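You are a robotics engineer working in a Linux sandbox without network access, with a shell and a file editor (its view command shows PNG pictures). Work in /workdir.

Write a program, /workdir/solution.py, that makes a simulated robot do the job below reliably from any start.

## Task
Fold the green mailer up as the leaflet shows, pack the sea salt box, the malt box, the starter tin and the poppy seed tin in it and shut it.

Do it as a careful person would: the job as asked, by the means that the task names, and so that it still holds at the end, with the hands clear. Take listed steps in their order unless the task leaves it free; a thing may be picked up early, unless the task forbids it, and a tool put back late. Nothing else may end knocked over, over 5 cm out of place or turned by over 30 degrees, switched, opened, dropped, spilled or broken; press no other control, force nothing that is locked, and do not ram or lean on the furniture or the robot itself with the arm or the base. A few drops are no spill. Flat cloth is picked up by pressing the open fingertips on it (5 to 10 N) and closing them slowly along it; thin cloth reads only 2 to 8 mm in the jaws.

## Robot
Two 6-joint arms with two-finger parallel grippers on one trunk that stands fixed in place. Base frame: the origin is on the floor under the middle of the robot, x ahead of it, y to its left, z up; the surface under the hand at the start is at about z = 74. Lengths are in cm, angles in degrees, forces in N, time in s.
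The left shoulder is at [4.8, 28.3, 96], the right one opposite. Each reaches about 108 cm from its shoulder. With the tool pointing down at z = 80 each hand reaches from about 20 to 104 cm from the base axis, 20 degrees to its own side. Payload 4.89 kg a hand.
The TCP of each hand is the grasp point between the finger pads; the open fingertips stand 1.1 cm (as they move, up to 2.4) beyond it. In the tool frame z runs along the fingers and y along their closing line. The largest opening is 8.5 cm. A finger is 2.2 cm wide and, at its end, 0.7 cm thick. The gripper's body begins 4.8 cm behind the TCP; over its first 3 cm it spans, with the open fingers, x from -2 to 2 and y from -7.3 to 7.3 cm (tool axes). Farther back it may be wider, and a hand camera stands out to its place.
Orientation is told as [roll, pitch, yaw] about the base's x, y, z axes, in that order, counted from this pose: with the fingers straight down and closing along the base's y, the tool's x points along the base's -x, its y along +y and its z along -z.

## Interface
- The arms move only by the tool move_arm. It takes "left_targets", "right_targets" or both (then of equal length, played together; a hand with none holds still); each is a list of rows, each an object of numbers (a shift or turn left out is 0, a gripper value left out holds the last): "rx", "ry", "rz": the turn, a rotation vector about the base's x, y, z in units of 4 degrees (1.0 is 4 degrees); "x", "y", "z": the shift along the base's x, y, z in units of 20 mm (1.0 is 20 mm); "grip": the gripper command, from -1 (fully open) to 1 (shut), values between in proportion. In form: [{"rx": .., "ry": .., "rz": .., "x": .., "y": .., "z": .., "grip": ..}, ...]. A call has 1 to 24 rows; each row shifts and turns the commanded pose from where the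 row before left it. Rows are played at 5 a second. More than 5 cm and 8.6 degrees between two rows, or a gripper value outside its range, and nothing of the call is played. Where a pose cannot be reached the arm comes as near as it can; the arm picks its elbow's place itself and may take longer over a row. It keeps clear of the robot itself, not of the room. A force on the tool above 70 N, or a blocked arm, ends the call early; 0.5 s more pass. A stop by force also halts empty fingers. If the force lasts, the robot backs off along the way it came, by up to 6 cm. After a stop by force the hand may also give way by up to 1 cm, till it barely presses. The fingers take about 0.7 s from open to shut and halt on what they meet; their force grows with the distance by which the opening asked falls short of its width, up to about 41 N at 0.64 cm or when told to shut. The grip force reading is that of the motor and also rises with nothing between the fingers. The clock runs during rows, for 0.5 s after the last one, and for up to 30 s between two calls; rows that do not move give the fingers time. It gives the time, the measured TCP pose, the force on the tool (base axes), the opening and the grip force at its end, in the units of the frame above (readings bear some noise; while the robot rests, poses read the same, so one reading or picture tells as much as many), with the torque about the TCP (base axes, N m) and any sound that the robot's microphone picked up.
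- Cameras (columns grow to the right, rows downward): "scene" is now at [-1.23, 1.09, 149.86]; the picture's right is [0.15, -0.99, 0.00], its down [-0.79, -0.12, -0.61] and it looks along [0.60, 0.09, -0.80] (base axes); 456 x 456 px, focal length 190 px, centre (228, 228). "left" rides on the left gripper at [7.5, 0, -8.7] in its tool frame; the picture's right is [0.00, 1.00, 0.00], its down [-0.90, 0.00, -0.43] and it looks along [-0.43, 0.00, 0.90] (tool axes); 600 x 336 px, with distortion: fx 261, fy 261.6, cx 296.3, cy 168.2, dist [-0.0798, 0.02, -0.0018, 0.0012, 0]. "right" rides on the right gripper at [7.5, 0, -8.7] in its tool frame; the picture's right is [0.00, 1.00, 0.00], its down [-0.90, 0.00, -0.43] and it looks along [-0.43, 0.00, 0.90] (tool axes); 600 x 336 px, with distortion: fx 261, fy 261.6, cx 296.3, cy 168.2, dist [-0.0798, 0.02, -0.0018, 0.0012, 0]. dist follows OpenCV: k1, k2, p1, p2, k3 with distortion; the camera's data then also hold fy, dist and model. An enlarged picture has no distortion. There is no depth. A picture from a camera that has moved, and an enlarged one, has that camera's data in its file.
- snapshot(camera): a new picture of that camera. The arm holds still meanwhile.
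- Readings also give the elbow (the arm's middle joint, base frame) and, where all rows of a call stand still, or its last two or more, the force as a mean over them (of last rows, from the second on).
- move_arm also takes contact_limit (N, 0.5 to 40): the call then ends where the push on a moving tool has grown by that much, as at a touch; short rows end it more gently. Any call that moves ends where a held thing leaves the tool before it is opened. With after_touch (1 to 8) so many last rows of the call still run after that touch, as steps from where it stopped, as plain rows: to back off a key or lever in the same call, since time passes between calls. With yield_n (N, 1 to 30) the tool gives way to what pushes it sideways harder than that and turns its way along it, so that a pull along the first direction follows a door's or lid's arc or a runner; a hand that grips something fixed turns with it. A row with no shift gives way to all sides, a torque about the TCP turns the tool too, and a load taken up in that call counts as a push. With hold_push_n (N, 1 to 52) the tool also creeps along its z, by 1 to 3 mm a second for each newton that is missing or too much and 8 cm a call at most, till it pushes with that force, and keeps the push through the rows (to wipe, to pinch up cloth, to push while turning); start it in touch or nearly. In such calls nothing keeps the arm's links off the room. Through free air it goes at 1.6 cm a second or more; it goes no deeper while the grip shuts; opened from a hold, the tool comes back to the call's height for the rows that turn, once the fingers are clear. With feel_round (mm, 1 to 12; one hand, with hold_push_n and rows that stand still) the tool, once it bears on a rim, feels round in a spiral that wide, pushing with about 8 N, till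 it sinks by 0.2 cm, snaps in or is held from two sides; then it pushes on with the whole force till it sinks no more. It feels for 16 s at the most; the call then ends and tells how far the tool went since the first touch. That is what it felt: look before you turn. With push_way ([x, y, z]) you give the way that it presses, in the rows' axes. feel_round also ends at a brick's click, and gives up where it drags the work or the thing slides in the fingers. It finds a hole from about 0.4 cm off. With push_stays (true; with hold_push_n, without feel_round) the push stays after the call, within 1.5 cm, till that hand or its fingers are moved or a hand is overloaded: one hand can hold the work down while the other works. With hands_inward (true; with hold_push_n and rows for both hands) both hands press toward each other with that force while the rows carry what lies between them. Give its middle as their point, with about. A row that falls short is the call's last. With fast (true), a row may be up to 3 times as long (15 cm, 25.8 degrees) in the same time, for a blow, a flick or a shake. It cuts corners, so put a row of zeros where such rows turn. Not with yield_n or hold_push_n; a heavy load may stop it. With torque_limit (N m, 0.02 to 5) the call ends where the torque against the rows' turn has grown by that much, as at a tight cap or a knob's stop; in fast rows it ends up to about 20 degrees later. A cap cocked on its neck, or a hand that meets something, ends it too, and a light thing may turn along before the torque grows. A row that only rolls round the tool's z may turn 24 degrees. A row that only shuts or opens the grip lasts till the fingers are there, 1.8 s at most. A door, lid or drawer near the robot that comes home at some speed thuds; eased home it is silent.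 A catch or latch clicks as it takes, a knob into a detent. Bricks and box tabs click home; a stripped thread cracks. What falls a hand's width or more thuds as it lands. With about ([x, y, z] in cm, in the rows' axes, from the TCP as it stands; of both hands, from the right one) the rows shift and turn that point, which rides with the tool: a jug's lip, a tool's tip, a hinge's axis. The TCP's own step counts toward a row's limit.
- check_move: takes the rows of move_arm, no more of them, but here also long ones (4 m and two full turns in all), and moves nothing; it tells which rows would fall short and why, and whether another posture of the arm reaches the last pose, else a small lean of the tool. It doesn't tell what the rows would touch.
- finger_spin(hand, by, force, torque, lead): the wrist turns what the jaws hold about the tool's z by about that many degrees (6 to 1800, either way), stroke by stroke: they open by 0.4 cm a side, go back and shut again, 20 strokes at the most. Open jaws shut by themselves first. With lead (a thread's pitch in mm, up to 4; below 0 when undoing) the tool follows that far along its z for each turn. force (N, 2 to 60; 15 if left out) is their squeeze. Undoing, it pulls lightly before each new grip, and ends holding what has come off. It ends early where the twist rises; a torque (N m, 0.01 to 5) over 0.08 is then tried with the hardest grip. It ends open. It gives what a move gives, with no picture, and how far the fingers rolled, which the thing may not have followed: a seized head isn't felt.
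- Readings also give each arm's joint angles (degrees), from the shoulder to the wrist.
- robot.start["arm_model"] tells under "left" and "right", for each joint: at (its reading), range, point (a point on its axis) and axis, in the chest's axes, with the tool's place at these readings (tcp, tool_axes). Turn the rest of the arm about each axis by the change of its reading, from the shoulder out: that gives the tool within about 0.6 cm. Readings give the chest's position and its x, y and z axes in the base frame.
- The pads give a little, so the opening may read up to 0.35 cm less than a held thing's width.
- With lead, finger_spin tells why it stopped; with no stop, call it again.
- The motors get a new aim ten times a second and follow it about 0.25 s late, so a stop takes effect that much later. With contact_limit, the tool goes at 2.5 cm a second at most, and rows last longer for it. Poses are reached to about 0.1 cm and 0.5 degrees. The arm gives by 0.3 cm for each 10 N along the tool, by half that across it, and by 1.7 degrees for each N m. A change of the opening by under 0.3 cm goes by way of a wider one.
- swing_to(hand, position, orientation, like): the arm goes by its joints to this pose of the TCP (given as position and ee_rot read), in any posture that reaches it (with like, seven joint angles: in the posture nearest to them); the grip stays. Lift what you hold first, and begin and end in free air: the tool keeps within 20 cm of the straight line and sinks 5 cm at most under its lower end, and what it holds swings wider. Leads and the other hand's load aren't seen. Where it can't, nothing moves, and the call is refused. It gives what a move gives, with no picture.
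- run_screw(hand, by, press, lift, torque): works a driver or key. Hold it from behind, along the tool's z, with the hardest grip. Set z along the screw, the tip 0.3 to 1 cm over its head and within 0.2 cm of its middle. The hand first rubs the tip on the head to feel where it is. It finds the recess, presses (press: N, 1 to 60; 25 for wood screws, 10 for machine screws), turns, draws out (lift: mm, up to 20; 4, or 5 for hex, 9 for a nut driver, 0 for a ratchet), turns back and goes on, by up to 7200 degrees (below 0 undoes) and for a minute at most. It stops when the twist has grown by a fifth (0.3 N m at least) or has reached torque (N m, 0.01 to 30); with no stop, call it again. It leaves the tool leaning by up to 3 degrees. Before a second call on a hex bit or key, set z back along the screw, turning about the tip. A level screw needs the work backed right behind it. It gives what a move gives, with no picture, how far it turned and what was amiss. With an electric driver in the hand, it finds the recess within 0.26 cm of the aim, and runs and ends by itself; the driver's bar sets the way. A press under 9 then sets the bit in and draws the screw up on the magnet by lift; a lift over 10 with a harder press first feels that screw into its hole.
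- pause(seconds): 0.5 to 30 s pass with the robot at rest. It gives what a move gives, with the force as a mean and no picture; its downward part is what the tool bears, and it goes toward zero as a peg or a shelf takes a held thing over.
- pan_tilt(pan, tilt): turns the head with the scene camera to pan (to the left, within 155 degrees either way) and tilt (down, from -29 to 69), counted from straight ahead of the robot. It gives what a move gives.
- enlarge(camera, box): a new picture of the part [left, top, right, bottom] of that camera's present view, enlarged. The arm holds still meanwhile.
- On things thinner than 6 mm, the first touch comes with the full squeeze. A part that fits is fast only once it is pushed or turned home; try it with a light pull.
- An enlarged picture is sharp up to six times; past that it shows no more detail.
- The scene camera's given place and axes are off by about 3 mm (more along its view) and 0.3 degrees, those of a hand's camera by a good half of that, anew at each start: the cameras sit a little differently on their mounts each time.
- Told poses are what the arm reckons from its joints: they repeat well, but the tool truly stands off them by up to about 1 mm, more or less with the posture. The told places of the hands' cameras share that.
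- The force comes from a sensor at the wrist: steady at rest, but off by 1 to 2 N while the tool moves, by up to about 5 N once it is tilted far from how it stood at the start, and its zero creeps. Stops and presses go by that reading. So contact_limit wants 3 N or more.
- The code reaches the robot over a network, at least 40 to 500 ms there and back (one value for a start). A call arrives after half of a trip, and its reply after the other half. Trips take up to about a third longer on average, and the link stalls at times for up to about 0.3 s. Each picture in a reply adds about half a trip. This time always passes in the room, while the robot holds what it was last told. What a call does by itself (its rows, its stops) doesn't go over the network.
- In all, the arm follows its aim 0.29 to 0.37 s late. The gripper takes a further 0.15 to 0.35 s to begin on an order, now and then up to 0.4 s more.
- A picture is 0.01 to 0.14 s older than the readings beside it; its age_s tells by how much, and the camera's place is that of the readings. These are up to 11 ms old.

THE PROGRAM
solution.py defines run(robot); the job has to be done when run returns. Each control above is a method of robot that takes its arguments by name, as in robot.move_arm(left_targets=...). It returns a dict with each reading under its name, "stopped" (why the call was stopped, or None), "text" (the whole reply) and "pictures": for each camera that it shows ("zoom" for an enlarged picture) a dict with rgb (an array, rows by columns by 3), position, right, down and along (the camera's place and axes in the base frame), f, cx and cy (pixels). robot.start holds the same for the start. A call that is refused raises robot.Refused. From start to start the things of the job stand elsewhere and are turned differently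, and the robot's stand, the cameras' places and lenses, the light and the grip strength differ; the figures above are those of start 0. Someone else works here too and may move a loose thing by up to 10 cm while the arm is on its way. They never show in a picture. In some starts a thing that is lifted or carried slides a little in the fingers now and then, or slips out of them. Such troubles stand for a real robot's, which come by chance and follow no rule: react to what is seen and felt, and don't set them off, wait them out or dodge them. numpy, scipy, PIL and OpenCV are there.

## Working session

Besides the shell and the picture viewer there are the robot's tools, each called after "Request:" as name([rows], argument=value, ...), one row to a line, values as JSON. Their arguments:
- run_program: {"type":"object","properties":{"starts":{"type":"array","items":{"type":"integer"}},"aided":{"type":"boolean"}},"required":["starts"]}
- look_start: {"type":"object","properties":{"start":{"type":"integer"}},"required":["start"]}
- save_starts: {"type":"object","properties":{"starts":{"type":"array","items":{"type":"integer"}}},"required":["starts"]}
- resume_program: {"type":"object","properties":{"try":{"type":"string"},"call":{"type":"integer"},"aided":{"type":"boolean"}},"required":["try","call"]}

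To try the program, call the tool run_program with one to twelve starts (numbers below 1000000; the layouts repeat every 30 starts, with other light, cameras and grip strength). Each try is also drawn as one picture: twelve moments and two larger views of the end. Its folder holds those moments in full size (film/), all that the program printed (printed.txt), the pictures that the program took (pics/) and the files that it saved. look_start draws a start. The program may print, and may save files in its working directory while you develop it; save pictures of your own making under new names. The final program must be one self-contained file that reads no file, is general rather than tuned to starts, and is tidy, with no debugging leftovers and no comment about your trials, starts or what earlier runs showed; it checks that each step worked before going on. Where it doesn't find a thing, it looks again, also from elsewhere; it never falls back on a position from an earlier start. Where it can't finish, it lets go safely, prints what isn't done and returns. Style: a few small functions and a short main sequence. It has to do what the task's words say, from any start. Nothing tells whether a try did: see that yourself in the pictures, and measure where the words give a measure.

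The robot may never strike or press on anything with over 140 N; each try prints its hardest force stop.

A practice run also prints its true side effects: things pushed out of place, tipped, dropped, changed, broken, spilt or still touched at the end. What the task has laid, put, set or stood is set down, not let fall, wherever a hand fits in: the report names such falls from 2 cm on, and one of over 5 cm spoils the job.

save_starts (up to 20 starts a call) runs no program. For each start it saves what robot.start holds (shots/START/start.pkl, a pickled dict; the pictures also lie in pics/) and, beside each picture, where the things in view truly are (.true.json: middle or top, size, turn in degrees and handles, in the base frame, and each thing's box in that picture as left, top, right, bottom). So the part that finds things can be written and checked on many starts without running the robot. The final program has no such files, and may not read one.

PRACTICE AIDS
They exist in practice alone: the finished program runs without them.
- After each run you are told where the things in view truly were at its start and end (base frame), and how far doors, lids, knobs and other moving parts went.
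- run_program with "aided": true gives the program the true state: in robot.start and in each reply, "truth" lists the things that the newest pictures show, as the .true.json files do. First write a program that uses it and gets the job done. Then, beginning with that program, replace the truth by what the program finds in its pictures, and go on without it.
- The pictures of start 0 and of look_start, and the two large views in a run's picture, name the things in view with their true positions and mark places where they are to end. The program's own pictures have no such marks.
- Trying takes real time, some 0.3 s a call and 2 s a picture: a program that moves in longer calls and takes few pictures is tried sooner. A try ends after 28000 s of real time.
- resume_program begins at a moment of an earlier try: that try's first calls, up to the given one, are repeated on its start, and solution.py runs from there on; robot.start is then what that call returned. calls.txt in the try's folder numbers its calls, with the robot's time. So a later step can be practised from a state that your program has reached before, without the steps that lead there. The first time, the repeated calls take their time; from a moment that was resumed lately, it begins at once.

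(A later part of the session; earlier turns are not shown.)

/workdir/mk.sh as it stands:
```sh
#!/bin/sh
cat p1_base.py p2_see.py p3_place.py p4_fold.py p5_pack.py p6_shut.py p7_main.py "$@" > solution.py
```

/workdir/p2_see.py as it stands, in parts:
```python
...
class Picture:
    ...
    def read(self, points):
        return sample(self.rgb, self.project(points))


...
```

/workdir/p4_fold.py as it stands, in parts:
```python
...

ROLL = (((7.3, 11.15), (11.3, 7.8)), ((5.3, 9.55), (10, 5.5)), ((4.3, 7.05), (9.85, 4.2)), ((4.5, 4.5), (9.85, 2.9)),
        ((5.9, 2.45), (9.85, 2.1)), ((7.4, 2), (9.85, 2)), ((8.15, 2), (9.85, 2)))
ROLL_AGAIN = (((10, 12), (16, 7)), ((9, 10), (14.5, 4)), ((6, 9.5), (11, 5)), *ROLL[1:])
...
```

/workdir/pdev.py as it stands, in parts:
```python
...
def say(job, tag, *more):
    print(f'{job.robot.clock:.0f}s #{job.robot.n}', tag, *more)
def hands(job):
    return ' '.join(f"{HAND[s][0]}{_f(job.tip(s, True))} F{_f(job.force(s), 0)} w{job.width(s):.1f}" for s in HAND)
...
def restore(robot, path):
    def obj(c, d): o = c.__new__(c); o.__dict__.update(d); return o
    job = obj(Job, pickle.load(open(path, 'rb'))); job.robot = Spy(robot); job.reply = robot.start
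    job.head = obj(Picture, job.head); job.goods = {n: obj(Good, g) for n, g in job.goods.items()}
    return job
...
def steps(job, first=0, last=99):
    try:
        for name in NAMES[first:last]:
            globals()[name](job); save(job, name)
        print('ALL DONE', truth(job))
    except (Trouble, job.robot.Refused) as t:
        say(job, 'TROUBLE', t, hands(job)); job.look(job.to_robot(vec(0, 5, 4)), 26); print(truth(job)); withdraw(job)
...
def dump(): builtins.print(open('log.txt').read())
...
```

```bash
cd /workdir && cat p3_place.py
```

```text
# ---------------------------------------------------------------- the table and what is on it

TABLE = 74.0
POSE = {'x': 2, 'y': 2, 'yaw': 6}


class Job(Arms):
    """The robot with what it knows of the mailer, the goods and the table."""

    def __init__(self, robot):
        super().__init__(robot)
        self.head = Picture(robot.snapshot(camera='scene')['pictures']['scene'])
        self.correction = np.eye(3), np.zeros(3)
        self.mailer = self.edge = self.bare = self.tall = None
        self.goods = {}

    def look(self, point, radius):
        """An enlarged picture from the head, round a point in the robot's frame."""
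        half = self.head.lens[0, 0] * radius / ((point - self.head.place) @ self.head.axes[2])
        middle = np.clip(self.head.project(point), half, vec(*self.head.rgb.shape[1::-1]) - half)
        box = [int(value) for value in (*middle - half, *middle + half)]
        return Picture(self.robot.enlarge(camera='scene', box=box)['pictures']['zoom'], self.correction)

    def look_from(self, side):
        self.go(side, [STILL, STILL], yielding=True)
        return Picture(self.robot.snapshot(camera=HAND[side])['pictures'][HAND[side]])

    def reaches(self, side, pose):
        rows, _ = self.rows(side, [pose])
        return 'would fall short' not in self.robot.check_move(**{HAND[side] + '_targets': rows})['text']

    def take_frame(self, mailer):
        self.origin, self.axes = vec(mailer['x'], mailer['y'], TABLE), turn(z=mailer['yaw'])

    def park(self):
        """Take both hands up and out of the head's view."""
        self.move({side: [np.maximum(self.tip(side), (-99, -99, 14)),
                          [self.to_mailer(vec(54, -46 * side, TABLE + 20)), tool(), 0]] for side in HAND}, 4.5)


def views_from_above(job):
    """Pictures of the table from the hands' cameras, for what the head does not show."""
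    for side in HAND:
        for x, y in ((68, 32), (88, 30), (78, 22)):
            job.go(side, [[job.to_mailer(vec(x, -y * side, TABLE + 26)), tool(), 0]], 4.5)
            yield job.look_from(side)
        job.park()


def locate_blank(job):
    """Find the flat blank anywhere on the table."""
    job.park()
    for picture in chain([job.look(vec(80, 0, TABLE), 42)], views_from_above(job)):
        guess = search_mailer(picture, blank_about(vec(80, 0, TABLE), 0), np.arange(-180, 180, 4))
        if guess:
            job.mailer, found = fit_mailer(picture, guess, POSE)
            if sum(found.values()) > 150:
                return
    raise Trouble('the flat mailer was not found')


def calibrate(job):
    """Find the table's edge, and correct the head's camera by two opposite views from a hand."""
    for _ in range(3):
        locate_blank(job)
        before, fits, edges = job.mailer, [], []
        side = 1 if pivot(before)[1] < 0 else -1
        above = job.to_mailer(vec(min(pivot(before)[0], 76), pivot(before)[1], TABLE + 22))
        for way in (side, -side):
            job.go(side, [[above, tool()], [above + (7 * way, 0, 0), tool(90 - 90 * way)]], 4.5)
            picture = job.look_from(side)
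            fits.append(fit_mailer(picture, before, POSE, span=24)[0])
            edges.append(find_table_edge(picture, TABLE, 0))
        locate_blank(job)
        if all(edges) and apart(before, job.mailer) < 0.4 and apart(*fits) < 1.5:
            x, y, yaw = (np.mean([fit[key] for fit in fits]) for key in POSE)
            spin = turn(z=yaw - before['yaw'])
            job.correction = spin, vec(x, y, 0) - spin @ (before['x'], before['y'], 0)
            job.edge = np.mean(edges, axis=0)
            return
    raise Trouble("the table's edge was not found")


def apart(first, second):
    """Roughly how far the mailer has moved between two poses."""
    shift = np.hypot(first['x'] - second['x'], first['y'] - second['y'])
    return shift + 0.15 * abs(wrap(first['yaw'] - second['yaw']))


def edge_x(job, y):
    return job.edge[0] - y * np.tan(np.radians(job.edge[1]))


def survey(job, names):
    """Find the named goods on the table, and return the pictures of it."""
    pictures = [job.look(vec(82, y, TABLE), 33) for y in (27, -27)]
    missing = set(names)
    for group in chain([pictures], ([picture] for picture in views_from_above(job))):
        for name in sorted(missing):
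            seen = [find_good(picture, name, TABLE, vec(82, job.mailer['y'], TABLE), 58) for picture in group]
            seen = [good for good in seen if good and -2 < good.centre[0] - job.edge[0] < 48]
            if seen:
                job.goods[name] = min(seen, key=lambda good: good.misfit)
                missing.remove(name)
        if not missing:
            return pictures
    raise Trouble('not found: ' + ', '.join(sorted(missing)))


def map_table(job, pictures):
    """Mark where the wood is bare but for the job's things, and where other things may stand up."""
    job.bare, job.tall = np.zeros((2, *GRID.shape[:2]), bool)
    for picture in pictures:
        red, yellow = tints(cv2.GaussianBlur(picture.rgb, (0, 0), 1))
        own = outlines(job.mailer) + [good.corners for good in job.goods.values()]
        own = draw(red.shape, [hull(picture.project(corners)) for corners in own])
        bare = (abs(red - 0.115) < 0.075) & (abs(yellow - 0.21) < 0.1) | (cv2.dilate(own, np.ones((13, 13))) > 0)
        other = cv2.morphologyEx(np.uint8(~bare), cv2.MORPH_OPEN, np.ones((7, 7)))
        coloured = cv2.morphologyEx(other & (np.hypot(red, yellow) > 0.12), cv2.MORPH_OPEN, np.ones((7, 7)))
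        job.bare |= sample(1 - other, picture.project(GRID + (0, 0, TABLE))) > 0
        for height in (3, 4.5, 6):
            job.tall |= sample(coloured, picture.project(GRID + (0, 0, TABLE + height))) > 0
    behind_edge = GRID[..., 0] - edge_x(job, GRID[..., 1])
    job.bare &= behind_edge > 0
    job.tall &= behind_edge > 5


def distance_to(mask):
    return cv2.distanceTransform(np.uint8(mask == 0), cv2.DIST_L2, 5) * CELL


# ---------------------------------------------------------------- handling the goods

GRIP_HEIGHT = 0.55
CARRY_HEIGHT = 3.5


def obstacles(job, but):
    """Points on everything that a hand should keep clear of, in the mailer's frame."""
    points = [GRID[job.tall] + (0, 0, TABLE + height) for height in (2, 4, 6.5)]
    points += [EDGES[name][0] @ axes.T + shift for name, (axes, shift) in frames(job.mailer).items()]
    points += [(good.corners + np.roll(good.corners, shift, 0)) / 2
               for name, good in job.goods.items() if name != but for shift in (0, 2, 4)]
    points = job.to_mailer(np.concatenate(points))
    return points[points[:, 2] > 0.6]


def clearance(points, pose):
    """About how near the gripper comes to any of the points."""
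    point, axes, opening = pose
    x, y, depth = ((points - point) @ axes * (1, 1, -1)).T
    half, links = opening / 2, 6.1 + opening / 8.5
    wide = blend(depth, (0, 0.6, 3.8, 4.2, 8, 10.5, 12, 21),
                 (half + 0.7, half + 1.25, half + 1.25, half + 2.6, links, links, 3.7, 5))
    ahead = blend(depth, (3.8, 6, 9, 10, 14, 17), (1.1, 1.9, 1.9, 9.3, 9.3, 5))
    behind = blend(depth, (3.8, 6, 9, 10), (1.1, 1.9, 1.9, 5))
    return np.max([abs(y) - wide, x - ahead, -x - behind, -depth], axis=0).min(initial=9)


def leaning(bearing, lean):
    """Pads upright, the camera toward the bearing and the wrist leaning that way too."""
    return turn(z=bearing + 90) @ tool(-90, 0, -lean)


def side_of(job, name):
    return 1 if job.to_mailer(job.goods[name].centre)[0] > 0 else -1


def grip_point(job, good):
    return job.to_mailer(good.centre) + (0, 0, good.size[2] / 2 - 1.9 + GRIP_HEIGHT)


def choose_grasp(job, side, good):
    """The bearing, lean and width of the best grasp; one across the narrow side suits the tray."""
    points, point, options = obstacles(job, good.name), grip_point(job, good), []
    along = good.yaw - np.degrees(np.arctan2(job.axes[1, 0], job.axes[0, 0]))
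    is_round = good.size[0] == good.size[1]
    for offset in range(0, 360, 15 if is_round else 90):
        bearing, width = wrap(along + offset + 90) - 90, good.size[1 if offset % 180 == 0 else 0]
        for lean in (8, 18):
            room = min(clearance(points, [point, leaning(bearing, lean), width + 2.2]), 1.5)
            cost = 0.9 * (width > good.size[1]) - room + abs(bearing + 90) / 400 + lean / 100
            if abs(bearing + 90) < 105 and room > -0.3:
                options.append((cost, bearing, lean, width))
    for _, bearing, lean, width in sorted(options):
        if job.reaches(side, [point + (0, 0.5, 0), leaning(bearing, lean), width + 2.2]):
            return bearing, lean, width
    raise Trouble(f'the {good.name} lies where it cannot be gripped')


def travel(job, side, pose, **options):
    """Go to a pose over the table, round the outside of the mailer if that stands up."""
    start, end = job.tip(side), pose[0]
    ways = []
    if np.linalg.norm((end - start)[:2]) > 6 or np.linalg.norm(turn_between(job.orientation(side), pose[1])) > 45:
        height = max(end[2], min(start[2], 9), CARRY_HEIGHT)
        first, last = vec(*start[:2], max(start[2], height)), vec(*end[:2], height)
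        out, back = (vec(side * max(side * u, 25 if job.mailer.get('back') else 0), v, z) for u, v, z in (first, last))
        ways = [first, out, [None, leaning(-90, 8)], back, [None, *pose[1:]], last]
    return job.go(side, ways + [pose], **options)


def pick_up(job, side, name):
    """Grip a thing after a close look at it. Returns the grasp, or None if it is lost or missed."""
    height = 9
    for _ in range(6):
        good = job.goods[name]
        bearing, lean, width = grasp = choose_grasp(job, side, good)
        axes = leaning(bearing, lean)
        travel(job, side, [grip_point(job, good) - height * axes[:, 2], axes, width + 2.2])
        seen = find_good(job.look_from(side), name, good.centre[2] - good.size[2] / 2, good.centre, 14)
        if seen is None and height == 9:
            return None
        job.goods[name] = seen or good
        steady = seen and np.linalg.norm(seen.centre - good.centre) < 0.7
        if steady and height < 9:
            break
        height = 3.8 if seen else 9
    else:
        return None
    point = grip_point(job, seen)
    job.go(side, [point - 2.5 * axes[:, 2], point], 0.6, contact_limit=6)
    if job.tip(side)[2] < point[2] + 0.4:
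        job.grip(side, 0)
        if abs(job.width(side) - width + 0.15) < 0.5:
            return grasp
        job.grip(side, width + 2.2)
    job.go(side, [job.drawn_back(side, 9)])
    return None


def put_down(job, side, point, width):
    """Lower what the hand holds till it stands, let go and draw back. False if it was lost."""
    stopped = job.width(side) < width - 1 or job.go(side, [point - (0, 0, 0.7)], 0.3, carrying=True, contact_limit=4)
    held = job.width(side) > width - 1
    job.grip(side, width + 0.6, yielding=True)
    job.go(side, [job.drawn_back(side, 9)])
    return held and bool(stopped)


def free_spot(job, side, name, needed):
    """The nearest place to set a thing down, away from the area that is needed."""
    others = [hull(on_grid(good.corners)) for key, good in job.goods.items() if key != name]
    room = np.min([distance_to(needed) - 5, distance_to(~job.bare) - 5, distance_to(job.tall) - 8.5,
                   distance_to(draw(GRID.shape, others)) - 6, 90 - GRID[..., 0],
                   side * job.to_mailer(GRID)[..., 0] - 15], axis=0)
    way = np.linalg.norm((GRID - job.goods[name].centre)[..., :2], axis=-1)
    best = (np.minimum(room, 0.5) - way / 40).argmax()
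    check(room.flat[best] > -2.5, f'there is no room to set the {name} aside')
    return job.to_mailer(GRID.reshape(-1, 3)[best] + (0, 0, TABLE))


def set_aside(job, side, name, grasp, needed):
    """Put the held thing down on free table, a box with its long side toward the robot."""
    _, lean, width = grasp
    good, spot = job.goods[name], free_spot(job, side, name, needed) + (0, 0, GRIP_HEIGHT)
    bearing = -90 + 70 * side if width > good.size[1] else -90
    if not travel(job, side, [spot + (0, 0, 2), leaning(bearing, lean), 0], carrying=True):
        put_down(job, side, spot, width)


# ---------------------------------------------------------------- sliding the blank into place

OVERHANG = 7.0   # from the middle of the base to the table's edge, when the folding begins
DRAW_IN = 5.0    # how far the mailer is moved on to the table once its front wall stands
FRONT_CORNER = {side: vec(14 * side, -5.55, 0) for side in HAND}
BACK_CORNER = {side: vec(14 * side, 5.55, 0) for side in HAND}
FLAP_CORNER = {side: vec(8.2 * side, 21.5, 0) for side in HAND}


def pivot(mailer):
    """The middle of the smallest circle round the flat blank."""
    return vec(mailer['x'], mailer['y'], TABLE) + turn(z=mailer['yaw']) @ (0, 4.6, 0)


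def blank_about(point, yaw):
    x, y, _ = point - turn(z=yaw) @ (0, 4.6, 0)
    return {'x': x, 'y': y, 'z': TABLE, 'yaw': yaw}


def corner_point(blank, corner, offset=(1.4, 1.1)):
    """Where a fingertip stands in one of the blank's inner corners, in the robot's frame."""
    return vec(blank['x'], blank['y'], TABLE) + turn(z=blank['yaw']) @ (corner + np.sign(corner) * (*offset, 0))


def stroke(blank, shift, spin):
    count = int(max(abs(spin) / 5, np.linalg.norm(shift) / 2)) + 1
    return [blank_about(pivot(blank) + part * shift, blank['yaw'] + part * spin)
            for part in np.linspace(0, 1, count + 1)]


def strain(job, blank, corners, shifts):
    """For each shift of the blank along x, how badly the fingertips would stand in these corners."""
    left, right = tips = [corner_point(blank, corner) for corner in corners]
    out_of_reach = [np.hypot(x + shifts - 6, y + 42 * side) - 89.5 for side, (x, y, _) in zip(HAND, tips)]
    off_the_table = [edge_x(job, y) - 0.6 - x - shifts for x, y, _ in tips]
    slant = np.degrees(np.arctan2(right[0] - left[0], left[1] - right[1]))
    return (3 * np.maximum(out_of_reach, 0) ** 2 + 0.5 * np.maximum(off_the_table, 0) ** 2).sum(0) \
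        + 0.05 * max(abs(slant) - 50, 0) ** 2


def plan_turn(job, blank, goal):
    """The first stroke of the easiest way to turn the blank square, at pairs of opposite corners."""
    wanted, ahead = wrap(goal['yaw'] - blank['yaw']), pivot(goal) + (4, 0, 0) - pivot(blank)
    way, shifts = int(np.sign(wanted)), np.arange(-30, 30, 0.25)
    pairs = [(BACK_CORNER[-way], FRONT_CORNER[way]), *((FRONT_CORNER[side], FLAP_CORNER[-side]) for side in HAND)]
    pairs += [pair[::-1] for pair in pairs]
    poses = stroke(blank, vec(0, np.clip(ahead[1], -0.07 * abs(wanted), 0.07 * abs(wanted)), 0), wanted)
    strains = np.array([[strain(job, pose, pair, shifts) for pair in pairs] for pose in poses])
    effort = vec(*(1, 0.1, 0.1) * 2)[:, None, None] * (shifts[:, None] - shifts) ** 2
    going_on = strains + np.maximum(ahead[0] - shifts, 0.1 * (shifts - ahead[0]))
    best = going_on.copy()
    for step in reversed(range(len(poses) - 1)):
        going_on[step] = strains[step] + (effort + best[step + 1][:, None]).min(2)
        best[step] = np.minimum(going_on[step], strains[step] + 10 + going_on[step].min(0))
    shift = np.abs(shifts).argmin()
    pair = going_on[0, :, shift].argmin()
    for step in range(1, len(poses)):
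        shift = (effort[pair, shift] + best[step, pair]).argmin()
        poses[step]['x'] += shifts[shift]
        if best[step, pair, shift] < going_on[step, pair, shift]:
            break
    return pairs[pair], poses[:step + 1]


def plan_stroke(job, blank, goal):
    """Two corners for the left and the right fingertip, and the poses through which they take the blank.

    The blank is either pushed straight at two like corners or turned at two opposite ones. It is
    never driven by the edges of both ears, between which the fingers would wedge and buckle it.
    """
    wanted, axes = wrap(goal['yaw'] - blank['yaw']), turn(z=goal['yaw'])
    u, v, _ = (pivot(goal) - pivot(blank)) @ axes
    if abs(wanted) > np.clip(2.5 * abs(v), 2.5, 20):
        return plan_turn(job, blank, goal)
    corners = BACK_CORNER if v < 0 else FRONT_CORNER
    return (corners[-1], corners[1]), stroke(blank, axes @ (np.clip(u, -abs(v), abs(v)), v, 0), wanted)


def in_place(blank, goal):
    _, v, _ = vec(blank['x'] - goal['x'], blank['y'] - goal['y'], 0) @ turn(z=goal['yaw'])
    return abs(v) < 0.6 and abs(wrap(blank['yaw'] - goal['yaw'])) < 3


def plan_slide(job, goal):
    """All the poses that the blank is to pass through."""
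    poses = [job.mailer]
    for _ in range(6):
        if not in_place(poses[-1], goal):
            poses += plan_stroke(job, poses[-1], goal)[1]
    return poses


def area_round(mailer, *boxes):
    """The part of the table under boxes that are given by half width, half depth and middle v."""
    boxes = [BRICK[[0, 2, 6, 4]] * (width, depth, 0) + (0, v, 0) for width, depth, v in boxes]
    return draw(GRID.shape, [on_grid(box @ turn(z=mailer['yaw']).T + (mailer['x'], mailer['y'], 0)) for box in boxes])


def area_needed(poses):
    """The part of the table that the blank sweeps, and that the folding takes at its last pose."""
    swept = draw(GRID.shape, [on_grid(corners) for pose in poses for corners in outlines(pose)])
    return swept | area_round(poses[-1], (19, 20, 8), (23, 8.5, DRAW_IN / 2), (26, 2, DRAW_IN))


def in_the_way(job, needed):
    room = distance_to(needed)
    return [name for name, good in job.goods.items() if sample(room, on_grid(good.corners)[None]).min() < 1.2]


def choose_goal(job):
    """The place at the table's edge with the most room for the hands and the fewest goods in the way."""
    options, tall = [], distance_to(job.tall)
    for y in range(-10, 11, 2):
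        goal = {'x': edge_x(job, y) + OVERHANG, 'y': y, 'z': TABLE, 'yaw': job.edge[1] - 90}
        poses = plan_slide(job, goal)
        ends = on_grid(vec(goal['x'] + DRAW_IN, poses[-1]['y'], 0) + np.outer((-1, 1), (0, 30, 0)))
        cramped = max(0, 10 - sample(tall, ends[None]).min())
        cost = cramped + len(in_the_way(job, area_needed(poses))) + abs(poses[-1]['y']) / 8
        options.append((cost + abs(poses[-1]['y'] - y) / 4, y, goal))
    return min(options)[2]


def slide_blank(job, corners, poses):
    """Stand a fingertip on the table in each of two corners, and push the blank through its poses.

    The fingers push with their narrow sides, as their backs tend to climb on the card.
    """
    (u, v, _), at_flap = corners[0], max(corner[1] for corner in corners) > 20
    across = at_flap and u * v * (poses[-1]['yaw'] - poses[0]['yaw']) > 0
    tip, camera = (vec(1.1, 0.65), 0) if across else (vec(0.65, 1.1), 90)
    camera += 180 * (abs(wrap(poses[len(poses) // 2]['yaw'] + camera)) < 90)
    play = (0.3, 0.3) if at_flap else (0.65, 0)

    def at(side, blank, gap, height):
        point = corner_point(blank, corners[side > 0], tip + gap) + (0, 0, height)
        return [job.to_mailer(point), job.axes.T @ turn(z=blank['yaw']) @ tool(camera), 0]

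    job.move({side: [at(side, poses[0], 1.2, height) for height in (7, 2.5)] for side in HAND}, 4)
    now, found = fit_mailer(job.look(pivot(poses[0]), 28), poses[0], POSE, span=8)
    if sum(found.values()) < 100 or apart(now, poses[0]) > 0.6:
        return
    height = {}
    for side in HAND:
        job.go(side, [at(side, poses[0], 1.2, 0.6)], 0.5, contact_limit=5)
        touched = job.go(side, [at(side, poses[0], 1.2, -0.35)], 0.12, contact_limit=4)
        height[side] = 0.04 + (job.tip(side)[2] if touched else 0.05)
        if height[side] > 0.26:
            return
        job.go(side, [at(side, poses[0], 1.2, height[side])])
    job.move({side: [at(side, pose, play, height[side]) for pose in poses + poses[-1:]]
              + [at(side, poses[-1], 1, height[side] + 0.1)] for side in HAND}, 1, contact_limit=12)


def place_blank(job):
    """Clear the goods from its way and bring the blank square to the table's edge, front wall overhanging."""
    calibrate(job)
    goal = None
    for _ in range(16):
        locate_blank(job)
        map_table(job, survey(job, COLOURS))
        goal = goal or choose_goal(job)
        job.take_frame(goal)
        needed = area_needed(plan_slide(job, goal))
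        for name in in_the_way(job, needed)[:1]:
            side = side_of(job, name)
            grasp = pick_up(job, side, name)
            if grasp:
                set_aside(job, side, name, grasp, needed)
            break
        else:
            if in_place(job.mailer, goal):
                return job.take_frame(job.mailer)
            slide_blank(job, *plan_stroke(job, job.mailer, goal))
    raise Trouble("the flat mailer could not be brought to the table's edge")
```

```bash
cd /workdir && cat p5_pack.py p6_shut.py p7_main.py pdev.py main.py
```

```text
# ---------------------------------------------------------------- packing

def choose_slot(job, side, good, packed):
    """The lowest place in the tray where a thing stands firmly and the fingers have room."""
    v, u = np.mgrid[-6:6:0.1, -9:9:0.1]
    heights = np.full(u.shape, 2 * HALF_CARD)
    for corners in (job.to_mailer(job.goods[name].corners) for name in packed):
        heights = np.maximum(heights, corners[:, 2].max() * draw(u.shape, [hull((corners[:, :2] + (9, 6)) * 10)]))

    def area(across, along):
        return np.ones((int(10 * along) | 1, int(10 * across) | 1))

    length, width, _ = good.size
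    level = np.maximum(cv2.dilate(heights, area(width + 0.3, length + 0.3)),
                       cv2.dilate(heights, area(width + 2.6, 2.4)) - 0.3)
    unsteady = cv2.erode(heights, area(1.6, 1.6)) < level - 0.4
    cramped = (abs(u) > np.where(level < 1, 2.85, 3.35)) | (abs(v - 0.4) > 1.5)
    best = (level + 5 * unsteady + 99 * cramped - 0.1 * side * u + 0.3 * abs(v - 0.4)).argmin()
    return vec(u.flat[best], v.flat[best], level.flat[best])


def carry_in(job, side, grasp, slot):
    """Take the held thing low over the table, then over the side wall and down into its place."""
    _, lean, width = grasp
    point = slot + (0, 0, GRIP_HEIGHT)
    over_the_wall = [vec(17 * side, -1, 7.8), vec(slot[0], slot[1] - 0.6, 7.8), point + (0, -0.1, 0.9)]
    stopped = travel(job, side, [vec(17 * side, -1, CARRY_HEIGHT), leaning(-90, lean), 0], carrying=True)
    if not (stopped or job.width(side) < width - 1 or job.go(side, over_the_wall, 2.5, carrying=True)):
        put_down(job, side, point, width)


def find_in_tray(job, side, name):
    """Look into the tray for a thing, from one place after another."""
    job.go(side, [np.maximum(job.tip(side), (-99, -99, 10))])
    for u, v in ((2, 0.5), (0, 3)):
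        job.go(side, [[vec(side * u, v, 11), leaning(-90, 8), 8.5]])
        picture = job.look_from(side)
        seen = [find_good(picture, name, TABLE + level, job.to_robot(vec(0, 0, level)), 9) for level in (0.3, 2.2)]
        seen = [good for good in seen if good and np.all(abs(job.to_mailer(good.centre)) < (8, 5, 5))]
        if seen:
            return min(seen, key=lambda good: good.misfit)
    return None


def pack_good(job, name, packed):
    for _ in range(6):
        observe(job)
        survey(job, [name])
        side = side_of(job, name)
        grasp = pick_up(job, side, name)
        good = job.goods[name]
        if grasp and grasp[2] > good.size[1]:
            set_aside(job, side, name, grasp, area_round(job.mailer, (19, 20, 8)))
        elif grasp:
            carry_in(job, side, grasp, choose_slot(job, side, good, packed))
            inside = find_in_tray(job, side, name)
            if inside:
                job.goods[name] = inside
                return stand_by(job, [side])
        travel(job, side, [vec(27 * side, -8, 14), hand(side), 0])
    raise Trouble(f'the {name} could not be packed')


def pack_goods(job):
    """Stand the boxes on the tray's floor and the tins on the boxes."""
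    packed = []
    for name in COLOURS:
        pack_good(job, name, packed)
        packed.append(name)


# ---------------------------------------------------------------- shutting

def on_lid(tilt, u, inward, along):
    """A point given from the lid's hinge, when the lid leans forward by tilt."""
    return vec(u, 5.95, 6.22) + turn(x=tilt) @ (0, -inward, along)


def round_lid(side, u, inner, outer, along, out=54, tilt=-5):
    """The pose with one fingertip before the lid and one behind it, coming in from the side."""
    return [on_lid(tilt, side * u, (inner + outer) / 2, along), turn(x=tilt) @ hand(side, 90, out), max(0, inner - outer)]


def behind_wing(side, angle):
    """One finger turns the wing in, while the other goes behind the lid to squeeze against."""
    (cos, sin), radius = cos_sin(angle), blend(angle, (100, 170), (3.6, 2.8))
    inner = radius * sin - 0.2 * cos - blend(angle, (80, 100), (0.7, 0))
    outer = blend(angle, (40, 75, 120, 160), (min(inner, 1.5), -1, -0.8, -0.15))
    return round_lid(side, 8.2 + radius * cos + blend(angle, (0, 60), (0, 0.75)) + 0.15 * sin, inner, outer, 5.7)


def fold_wing(job, side, beyond):
    point, axes, _ = behind_wing(side, -10)
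    job.go(side, [[point + (7 * side, 0, 4), axes, 0], point + (4 * side, 2, 2), point + (0, 1.5, 0)])
    job.go(side, [behind_wing(side, angle) for angle in range(-10, beyond + 1, 10)], 1.2)


def fold_wings(job):
    """Fold both wings in, and keep hold of the lid and its right wing."""
    job.go(-1, [[vec(-24, 2, 22), hand(-1, 90, 45), 5], round_lid(-1, 13, 2.5, -2.5, 14.5, 45),
                round_lid(-1, 5.2, 2.5, -2.5, 6.8, 45)])
    pinch(job, -1, 0.3)
    fold_wing(job, 1, 170)
    pinch(job, 1, 0.7)
    job.grip(-1, 4)
    job.go(-1, [job.drawn_back(-1, 11)])
    fold_wing(job, -1, 160)
    job.go(-1, [behind_wing(-1, angle) for angle in range(160, 74, -10)], 1.2)
    job.go(-1, [job.drawn_back(-1, 6)])
    job.mailer.update({('wing', -1): 88, ('wing', 1): 172})
    check(observe(job, ('wing', -1))[0] > 75, 'the left wing does not stay in')


def behind_flap(tilt, angle):
    (cos, sin), radius = cos_sin(tilt + angle), blend(angle, (60, 104), (3.8, 3))
    axes = hand(-1, 0, 25, blend(tilt + angle, (50, 160), (-5, -35)))
    return against(on_lid(tilt, 4.5, 0, 10.45) + radius * vec(0, -sin, cos), (0, cos, sin), axes)


def behind_lid(tilt):
    cos, sin = cos_sin(tilt)
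    return against(on_lid(tilt, -1, 0, 8.5), (0, cos, sin), hand(-1, 0, 25, -5))


def tuck_flap(job):
    """Lower the lid with one hand while the other steers the flap in behind the front wall."""
    def holding(tilt):
        return round_lid(1, 6.2, 0.55, -0.15, 5.7, tilt=tilt)[:2]

    job.go(1, [holding(tilt) for tilt in range(0, 51, 10)], 1)
    point, axes, _ = behind_flap(50, -10)
    job.go(-1, [[vec(-20, -2, 22), axes, 0], point + (0, 1, 3), point])
    job.go(-1, [behind_flap(50, angle) for angle in (*range(0, 121, 10), 125)], 1)
    tilts = range(53, 66, 3)
    job.move({-1: [behind_flap(tilt, 125) for tilt in tilts], 1: [holding(tilt) for tilt in tilts]}, 1)
    job.go(-1, [job.tip(-1) + (0, -2.5, 1), job.tip(-1) + (0, -2, 5.5), behind_lid(52), behind_lid(64)], 1.5)
    job.grip(1, 1.6)
    job.go(1, [job.drawn_back(1, 9)], 1.5)


def lid_gap(job):
    """How far the lid's front stands above the walls, seen from the side between the open jaws."""
    job.go(1, [[vec(24, -1, 12), hand(1, 90, 45), 8.5], vec(22, -1, 5)])
    picture = job.look_from(1)
    job.go(1, [vec(24, -1, 12)])
    v, z = np.meshgrid(np.arange(-4.5, -2.5, 0.1), np.arange(4, 16, 0.1))
    green = shows_card(picture, job.to_robot(np.stack([0 * v + 8.2, v, z], -1))).mean(1) > 0.5
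    check(green[:15].any(), 'the shut mailer is not seen')
    return z[green].max() - 6.6


def shut_lid(job):
    tuck_flap(job)
    for force in (6, 9, 12):
        job.go(-1, [behind_lid(tilt) for tilt in range(66, 91, 3)], 1)
        job.go(-1, [job.tip(-1) - (0, 0, 1.5)], 0.2, contact_limit=force)
        job.go(-1, [job.tip(-1) + (0, 0, 5)], 0.5)
        stand_by(job)
        job.mailer.update({'back': 90, 'front': 85, 'lid': 91, 'flap': 88, ('wing', 1): 100})
        observe(job)
        if lid_gap(job) < 0.6:
            return stand_by(job)
        job.go(-1, [vec(-18, 0, 20), behind_lid(30)])
    raise Trouble('the lid does not stay shut')


# ---------------------------------------------------------------- the job

def withdraw(job):
    """Set down whatever is carried, let go and take the hands away."""
    for side in HAND:
        with suppress(Trouble, job.robot.Refused):
            job.sync()
            if job.opening[side] == 0 and job.width(side) > 1.5:
                job.go(side, [job.tip(side) * (1, 1, 0)], 0.4, carrying=True, contact_limit=4)
            job.grip(side, min(job.width(side) + 1.5, 8.5), yielding=True)
            job.go(side, [job.drawn_back(side, 9), np.maximum(job.drawn_back(side, 9), (-99, -99, 22))], 2)


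STEPS = {
    'place the flat mailer': place_blank,
    'raise the back wall': fold_back_wall,
    'raise the front wall': fold_front_wall,
    'fold the ears in and lock the side walls': fold_side_walls,
    'pack the goods': pack_goods,
    'fold the wings in': fold_wings,
    'shut the lid': shut_lid,
}


def run(robot):
    job = Job(robot)
    for done, step in enumerate(STEPS.values()):
        try:
            step(job)
        except (Trouble, robot.Refused) as trouble:
            withdraw(job)
            print(f'Not done: {", ".join(list(STEPS)[done:])} ({trouble}).')
            return
    print('The mailer is folded, packed and shut.')

# ================================================================ development only
import functools, pickle, builtins
def print(*a, **k):
    with open('log.txt', 'a') as f: builtins.print(*a, **k, file=f)
    if 'TROUBLE' in str(a) or 'ALL DONE' in str(a): builtins.print(*a)
def _f(a, n=1): return '[' + ' '.join(f'{x:.{n}f}' for x in np.ravel(a)) + ']'
TRUTH = {}
_ab = lambda n: 'LID' if n == 'lid' else ''.join(w[0] for w in n.split()).upper()
class Spy:
    def __init__(s, r): s.r = r; s.start = r.start; s.Refused = r.Refused; s.n = 0; s.clock = 0
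    def __getattr__(s, k):
        def call(**kw):
            out = getattr(s.r, k)(**kw); s.n += 1; s.clock = out.get('clock', s.clock)
            for t in out.get('truth') or []: TRUTH[t['name'].replace('green mailer ', '')] = t
            if k == 'move_arm' and ('short' in out['text'] or 'reach' in out['text']): print('   text:', [l[:260] for l in out['text'].split('\n') if 'short' in l or 'reach' in l])
            st = out.get('stopped')
            if st and 'as much as was asked' not in st: print('   stop:', st.replace('; the commanded pose is now the measured one', '')[:150])
            return out
        return call
def say(job, tag, *more):
    print(f'{job.robot.clock:.0f}s #{job.robot.n}', tag, *more)
def hands(job):
    return ' '.join(f"{HAND[s][0]}{_f(job.tip(s, True))} F{_f(job.force(s), 0)} w{job.width(s):.1f}" for s in HAND)
def truth(job):
    m = TRUTH.get('green mailer')
    if not m or not job.mailer: return ''
    e = (vec(job.mailer['x'], job.mailer['y'], 0) - m['centre']) @ job.axes
    return f"err {_f(e[:2], 2)} {wrap(job.mailer['yaw'] - m['yaw']):.1f} | " + ' '.join(f"{_ab(n)}={t['now']:.0f}" for n, t in sorted(TRUTH.items()) if 'now' in t and abs(t['now']) > 1.5 and 'stamp' not in n)
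def pose_of(m): return _f([m['x'], m['y'], m['yaw']])
def after(name, text):
    f = globals().get(name)
    if f is None: return
    def g(job, *a, **k):
        r = f(job, *a, **k); t = text(job, r, *a)
        if t is not None: say(job, name, t)
        return r
    globals()[name] = g
def good_err(job, n):
    g = job.goods[n]; t = TRUTH.get(n)
    return f"{n[:4]}{_f(g.centre[:2], 0)}m{g.misfit:.2f}" + (f" e{_f((g.centre - t['centre'])[:2])}" if t else '') + ('!' if g.size[2] > 2 else '')
after('calibrate', lambda j, r: f"edge {_f(j.edge, 2)} corr {_f(j.correction[0] @ (75, 0, 0) + j.correction[1] - (75, 0, 0), 2)}")
after('choose_goal', lambda j, r: pose_of(r) + ' from ' + pose_of(j.mailer) + ' ' + truth(j) + ' '.join(good_err(j, n) for n in j.goods))
after('slide_blank', lambda j, r, c, p: f"{_f(np.array(c)[:, :2], 0)} from {pose_of(j.mailer)} to {pose_of(p[-1])} {hands(j)} {j.reply['stopped'] and 'STOPPED'}")
after('pick_up', lambda j, r, s, n: f"{r and _f(r)} w{j.width(s):.2f} {good_err(j, n)}")
after('put_down', lambda j, r, s, p, w: f"{r} {_f(p)}")
after('place_blank', lambda j, r: pose_of(j.mailer) + ' ' + truth(j))
def _nm(k): return k if isinstance(k, str) else 'LR'[k[1] > 0] + _ab(k[0])
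def _true(keys):
    full = lambda k: {'back': 'back wall', 'front': 'front wall', 'flap': 'tuck flap'}.get(k, k) if isinstance(k, str) else HAND[k[1]] + ' ' + {'outer': 'outer wall', 'wing': 'lid wing'}.get(k[0], k[0])
    return [TRUTH.get(full(k), {}).get('now', np.nan) for k in keys]
def _err(job):
    m = TRUTH.get('green mailer')
    if not m: return pose_of(job.mailer)
    e = (vec(job.mailer['x'], job.mailer['y'], 0) - m['centre']) @ job.axes
    return f"{pose_of(job.mailer)} e{_f(e[:2])}{wrap(job.mailer['yaw'] - m['yaw']):.0f}"
after('observe', lambda j, r, *k: _err(j) + ''.join(f' {_nm(a)}={b:.0f}/{c:.0f}' for a, b, c in zip(k, r, _true(k))))
after('press_wall_top', lambda j, r, s, v: f'clicks {j.clicks}')
after('roll_side_wall', lambda j, r, *a: f'{r} ' + truth(j))
after('hand_over', lambda j, r, s: save(j, f'hand{s}'))
after('choose_slot', lambda j, r, *a: _f(r))
after('find_in_tray', lambda j, r, s, n: r and f"{_f(j.to_mailer(r.centre))} m{r.misfit:.2f} " + (f"e{_f(r.centre - TRUTH[n]['centre'])}" if n in TRUTH else ''))
after('lid_gap', lambda j, r: f'{r:.2f} ' + truth(j))
def save(job, tag):
    d = {k: v for k, v in job.__dict__.items() if k not in ('robot', 'reply')}
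    d['head'] = job.head.__dict__; d['goods'] = {n: g.__dict__ for n, g in job.goods.items()}
    pickle.dump(d, open(f'job_{tag}.pkl', 'wb')); say(job, 'SAVED', tag)
def restore(robot, path):
    def obj(c, d): o = c.__new__(c); o.__dict__.update(d); return o
    job = obj(Job, pickle.load(open(path, 'rb'))); job.robot = Spy(robot); job.reply = robot.start
    job.head = obj(Picture, job.head); job.goods = {n: obj(Good, g) for n, g in job.goods.items()}
    return job
NAMES = [f.__name__ for f in STEPS.values()]
def steps(job, first=0, last=99):
    try:
        for name in NAMES[first:last]:
            globals()[name](job); save(job, name)
        print('ALL DONE', truth(job))
    except (Trouble, job.robot.Refused) as t:
        say(job, 'TROUBLE', t, hands(job)); job.look(job.to_robot(vec(0, 5, 4)), 26); print(truth(job)); withdraw(job)
def peek(job, tag, *only):
    old = dict(TRUTH); job.look(job.to_robot(vec(0, 2, 6)), 24); m = TRUTH['green mailer']
    o = ' '.join(f"{_ab(n)}={t['now']:.1f}" + '?' * (t is old.get(n)) for n, t in sorted(TRUTH.items()) if 'now' in t and (_ab(n) in only or not only and abs(t['now']) > 1.5))
    _, v, z = (vec(*TRUTH.get('lid', m)['centre']) - m['centre']) @ turn(z=m['yaw'])
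    say(job, tag, _f(job.to_mailer(vec(*m['centre']))), f"{wrap(m['yaw'] - job.mailer['yaw']):.0f} bw{np.degrees(np.arctan2(z, v - 5.4)):.1f}", o, hands(job), job.clicks or '')
def dump(): builtins.print(open('log.txt').read())
def rebase(job, opening, pose=None):
    job.opening = dict(zip((-1, 1), opening)); job.sync()
    if pose: job.mailer.update(zip(POSE, pose)); job.take_frame(job.mailer)
def run(robot):
    job=restore(robot,'/workdir/runs/069_start6/job_hand-1.pkl'); rebase(job,(0,0),(71.8,-8.3,-88.5))
    job.mailer.update({(e,s):85 for e in ('back ear','front ear') for s in HAND})
    K='BW','RBE','ROW','RWT','RIW'; side=1
    job.go(side, [pose for tips in ROLL for pose in (astride(side, *tips), STILL)], 0.6); say(job,'rolled',hands(job))
    job.grip(1,0); peek(job,'shut',*K); job.look_from(1); job.look(job.to_robot(vec(7,0,3)),10); print(truth(job))
    job.grip(1,0); peek(job,'shut',*K)
    job.grip(1,3,yielding=True); peek(job,'3',*K); job.look_from(1); print(truth(job))
    job.go(1, [job.drawn_back(1, 7)]); peek(job,'up',*K)
    dump()
```

```bash
cd /workdir && python3 - <<'E'
s=open('p4_fold.py').read()
s=s.replace("""ROLL = (((7.3, 11.15), (11.3, 7.8)), ((5.3, 9.55), (10, 5.5)), ((4.3, 7.05), (9.85, 4.2)), ((4.5, 4.5), (9.85, 2.9)),
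        ((5.9, 2.45), (9.85, 2.1)), ((7.4, 2), (9.85, 2)), ((8.15, 2), (9.85, 2)))""",
"""ROLL = (((7.3, 11.15), (11.3, 7.8)), ((5.3, 9.55), (10, 5.5)), ((4.3, 7.05), (9.85, 4.2)), ((4.3, 4), (9.85, 2.6)),
        ((5.5, 1.8), (9.85, 1.5)), ((6.6, 0.9), (9.85, 0.9)), ((7.5, 0.85), (9.85, 0.85)), ((8.15, 0.85), (9.85, 0.85)))""")
open('p4_fold.py','w').write(s)
E
cat > main.py <<'E'
def run(robot):
    job=restore(robot,'/workdir/runs/066_start6/job_fold_front_wall.pkl')
    global let_go
    lg=let_go
    def let_go(job, side):
        say(job,'letgo',hands(job)); lg(job,side)
    steps(job,3,4); dump()
E
./mk.sh pdev.py main.py; ls runs/066_start6
```

```text
calls.txt
film
film.png
job_fold_back_wall.pkl
job_fold_front_wall.pkl
job_place_blank.pkl
log.txt
pics
printed.txt
solution.py
```

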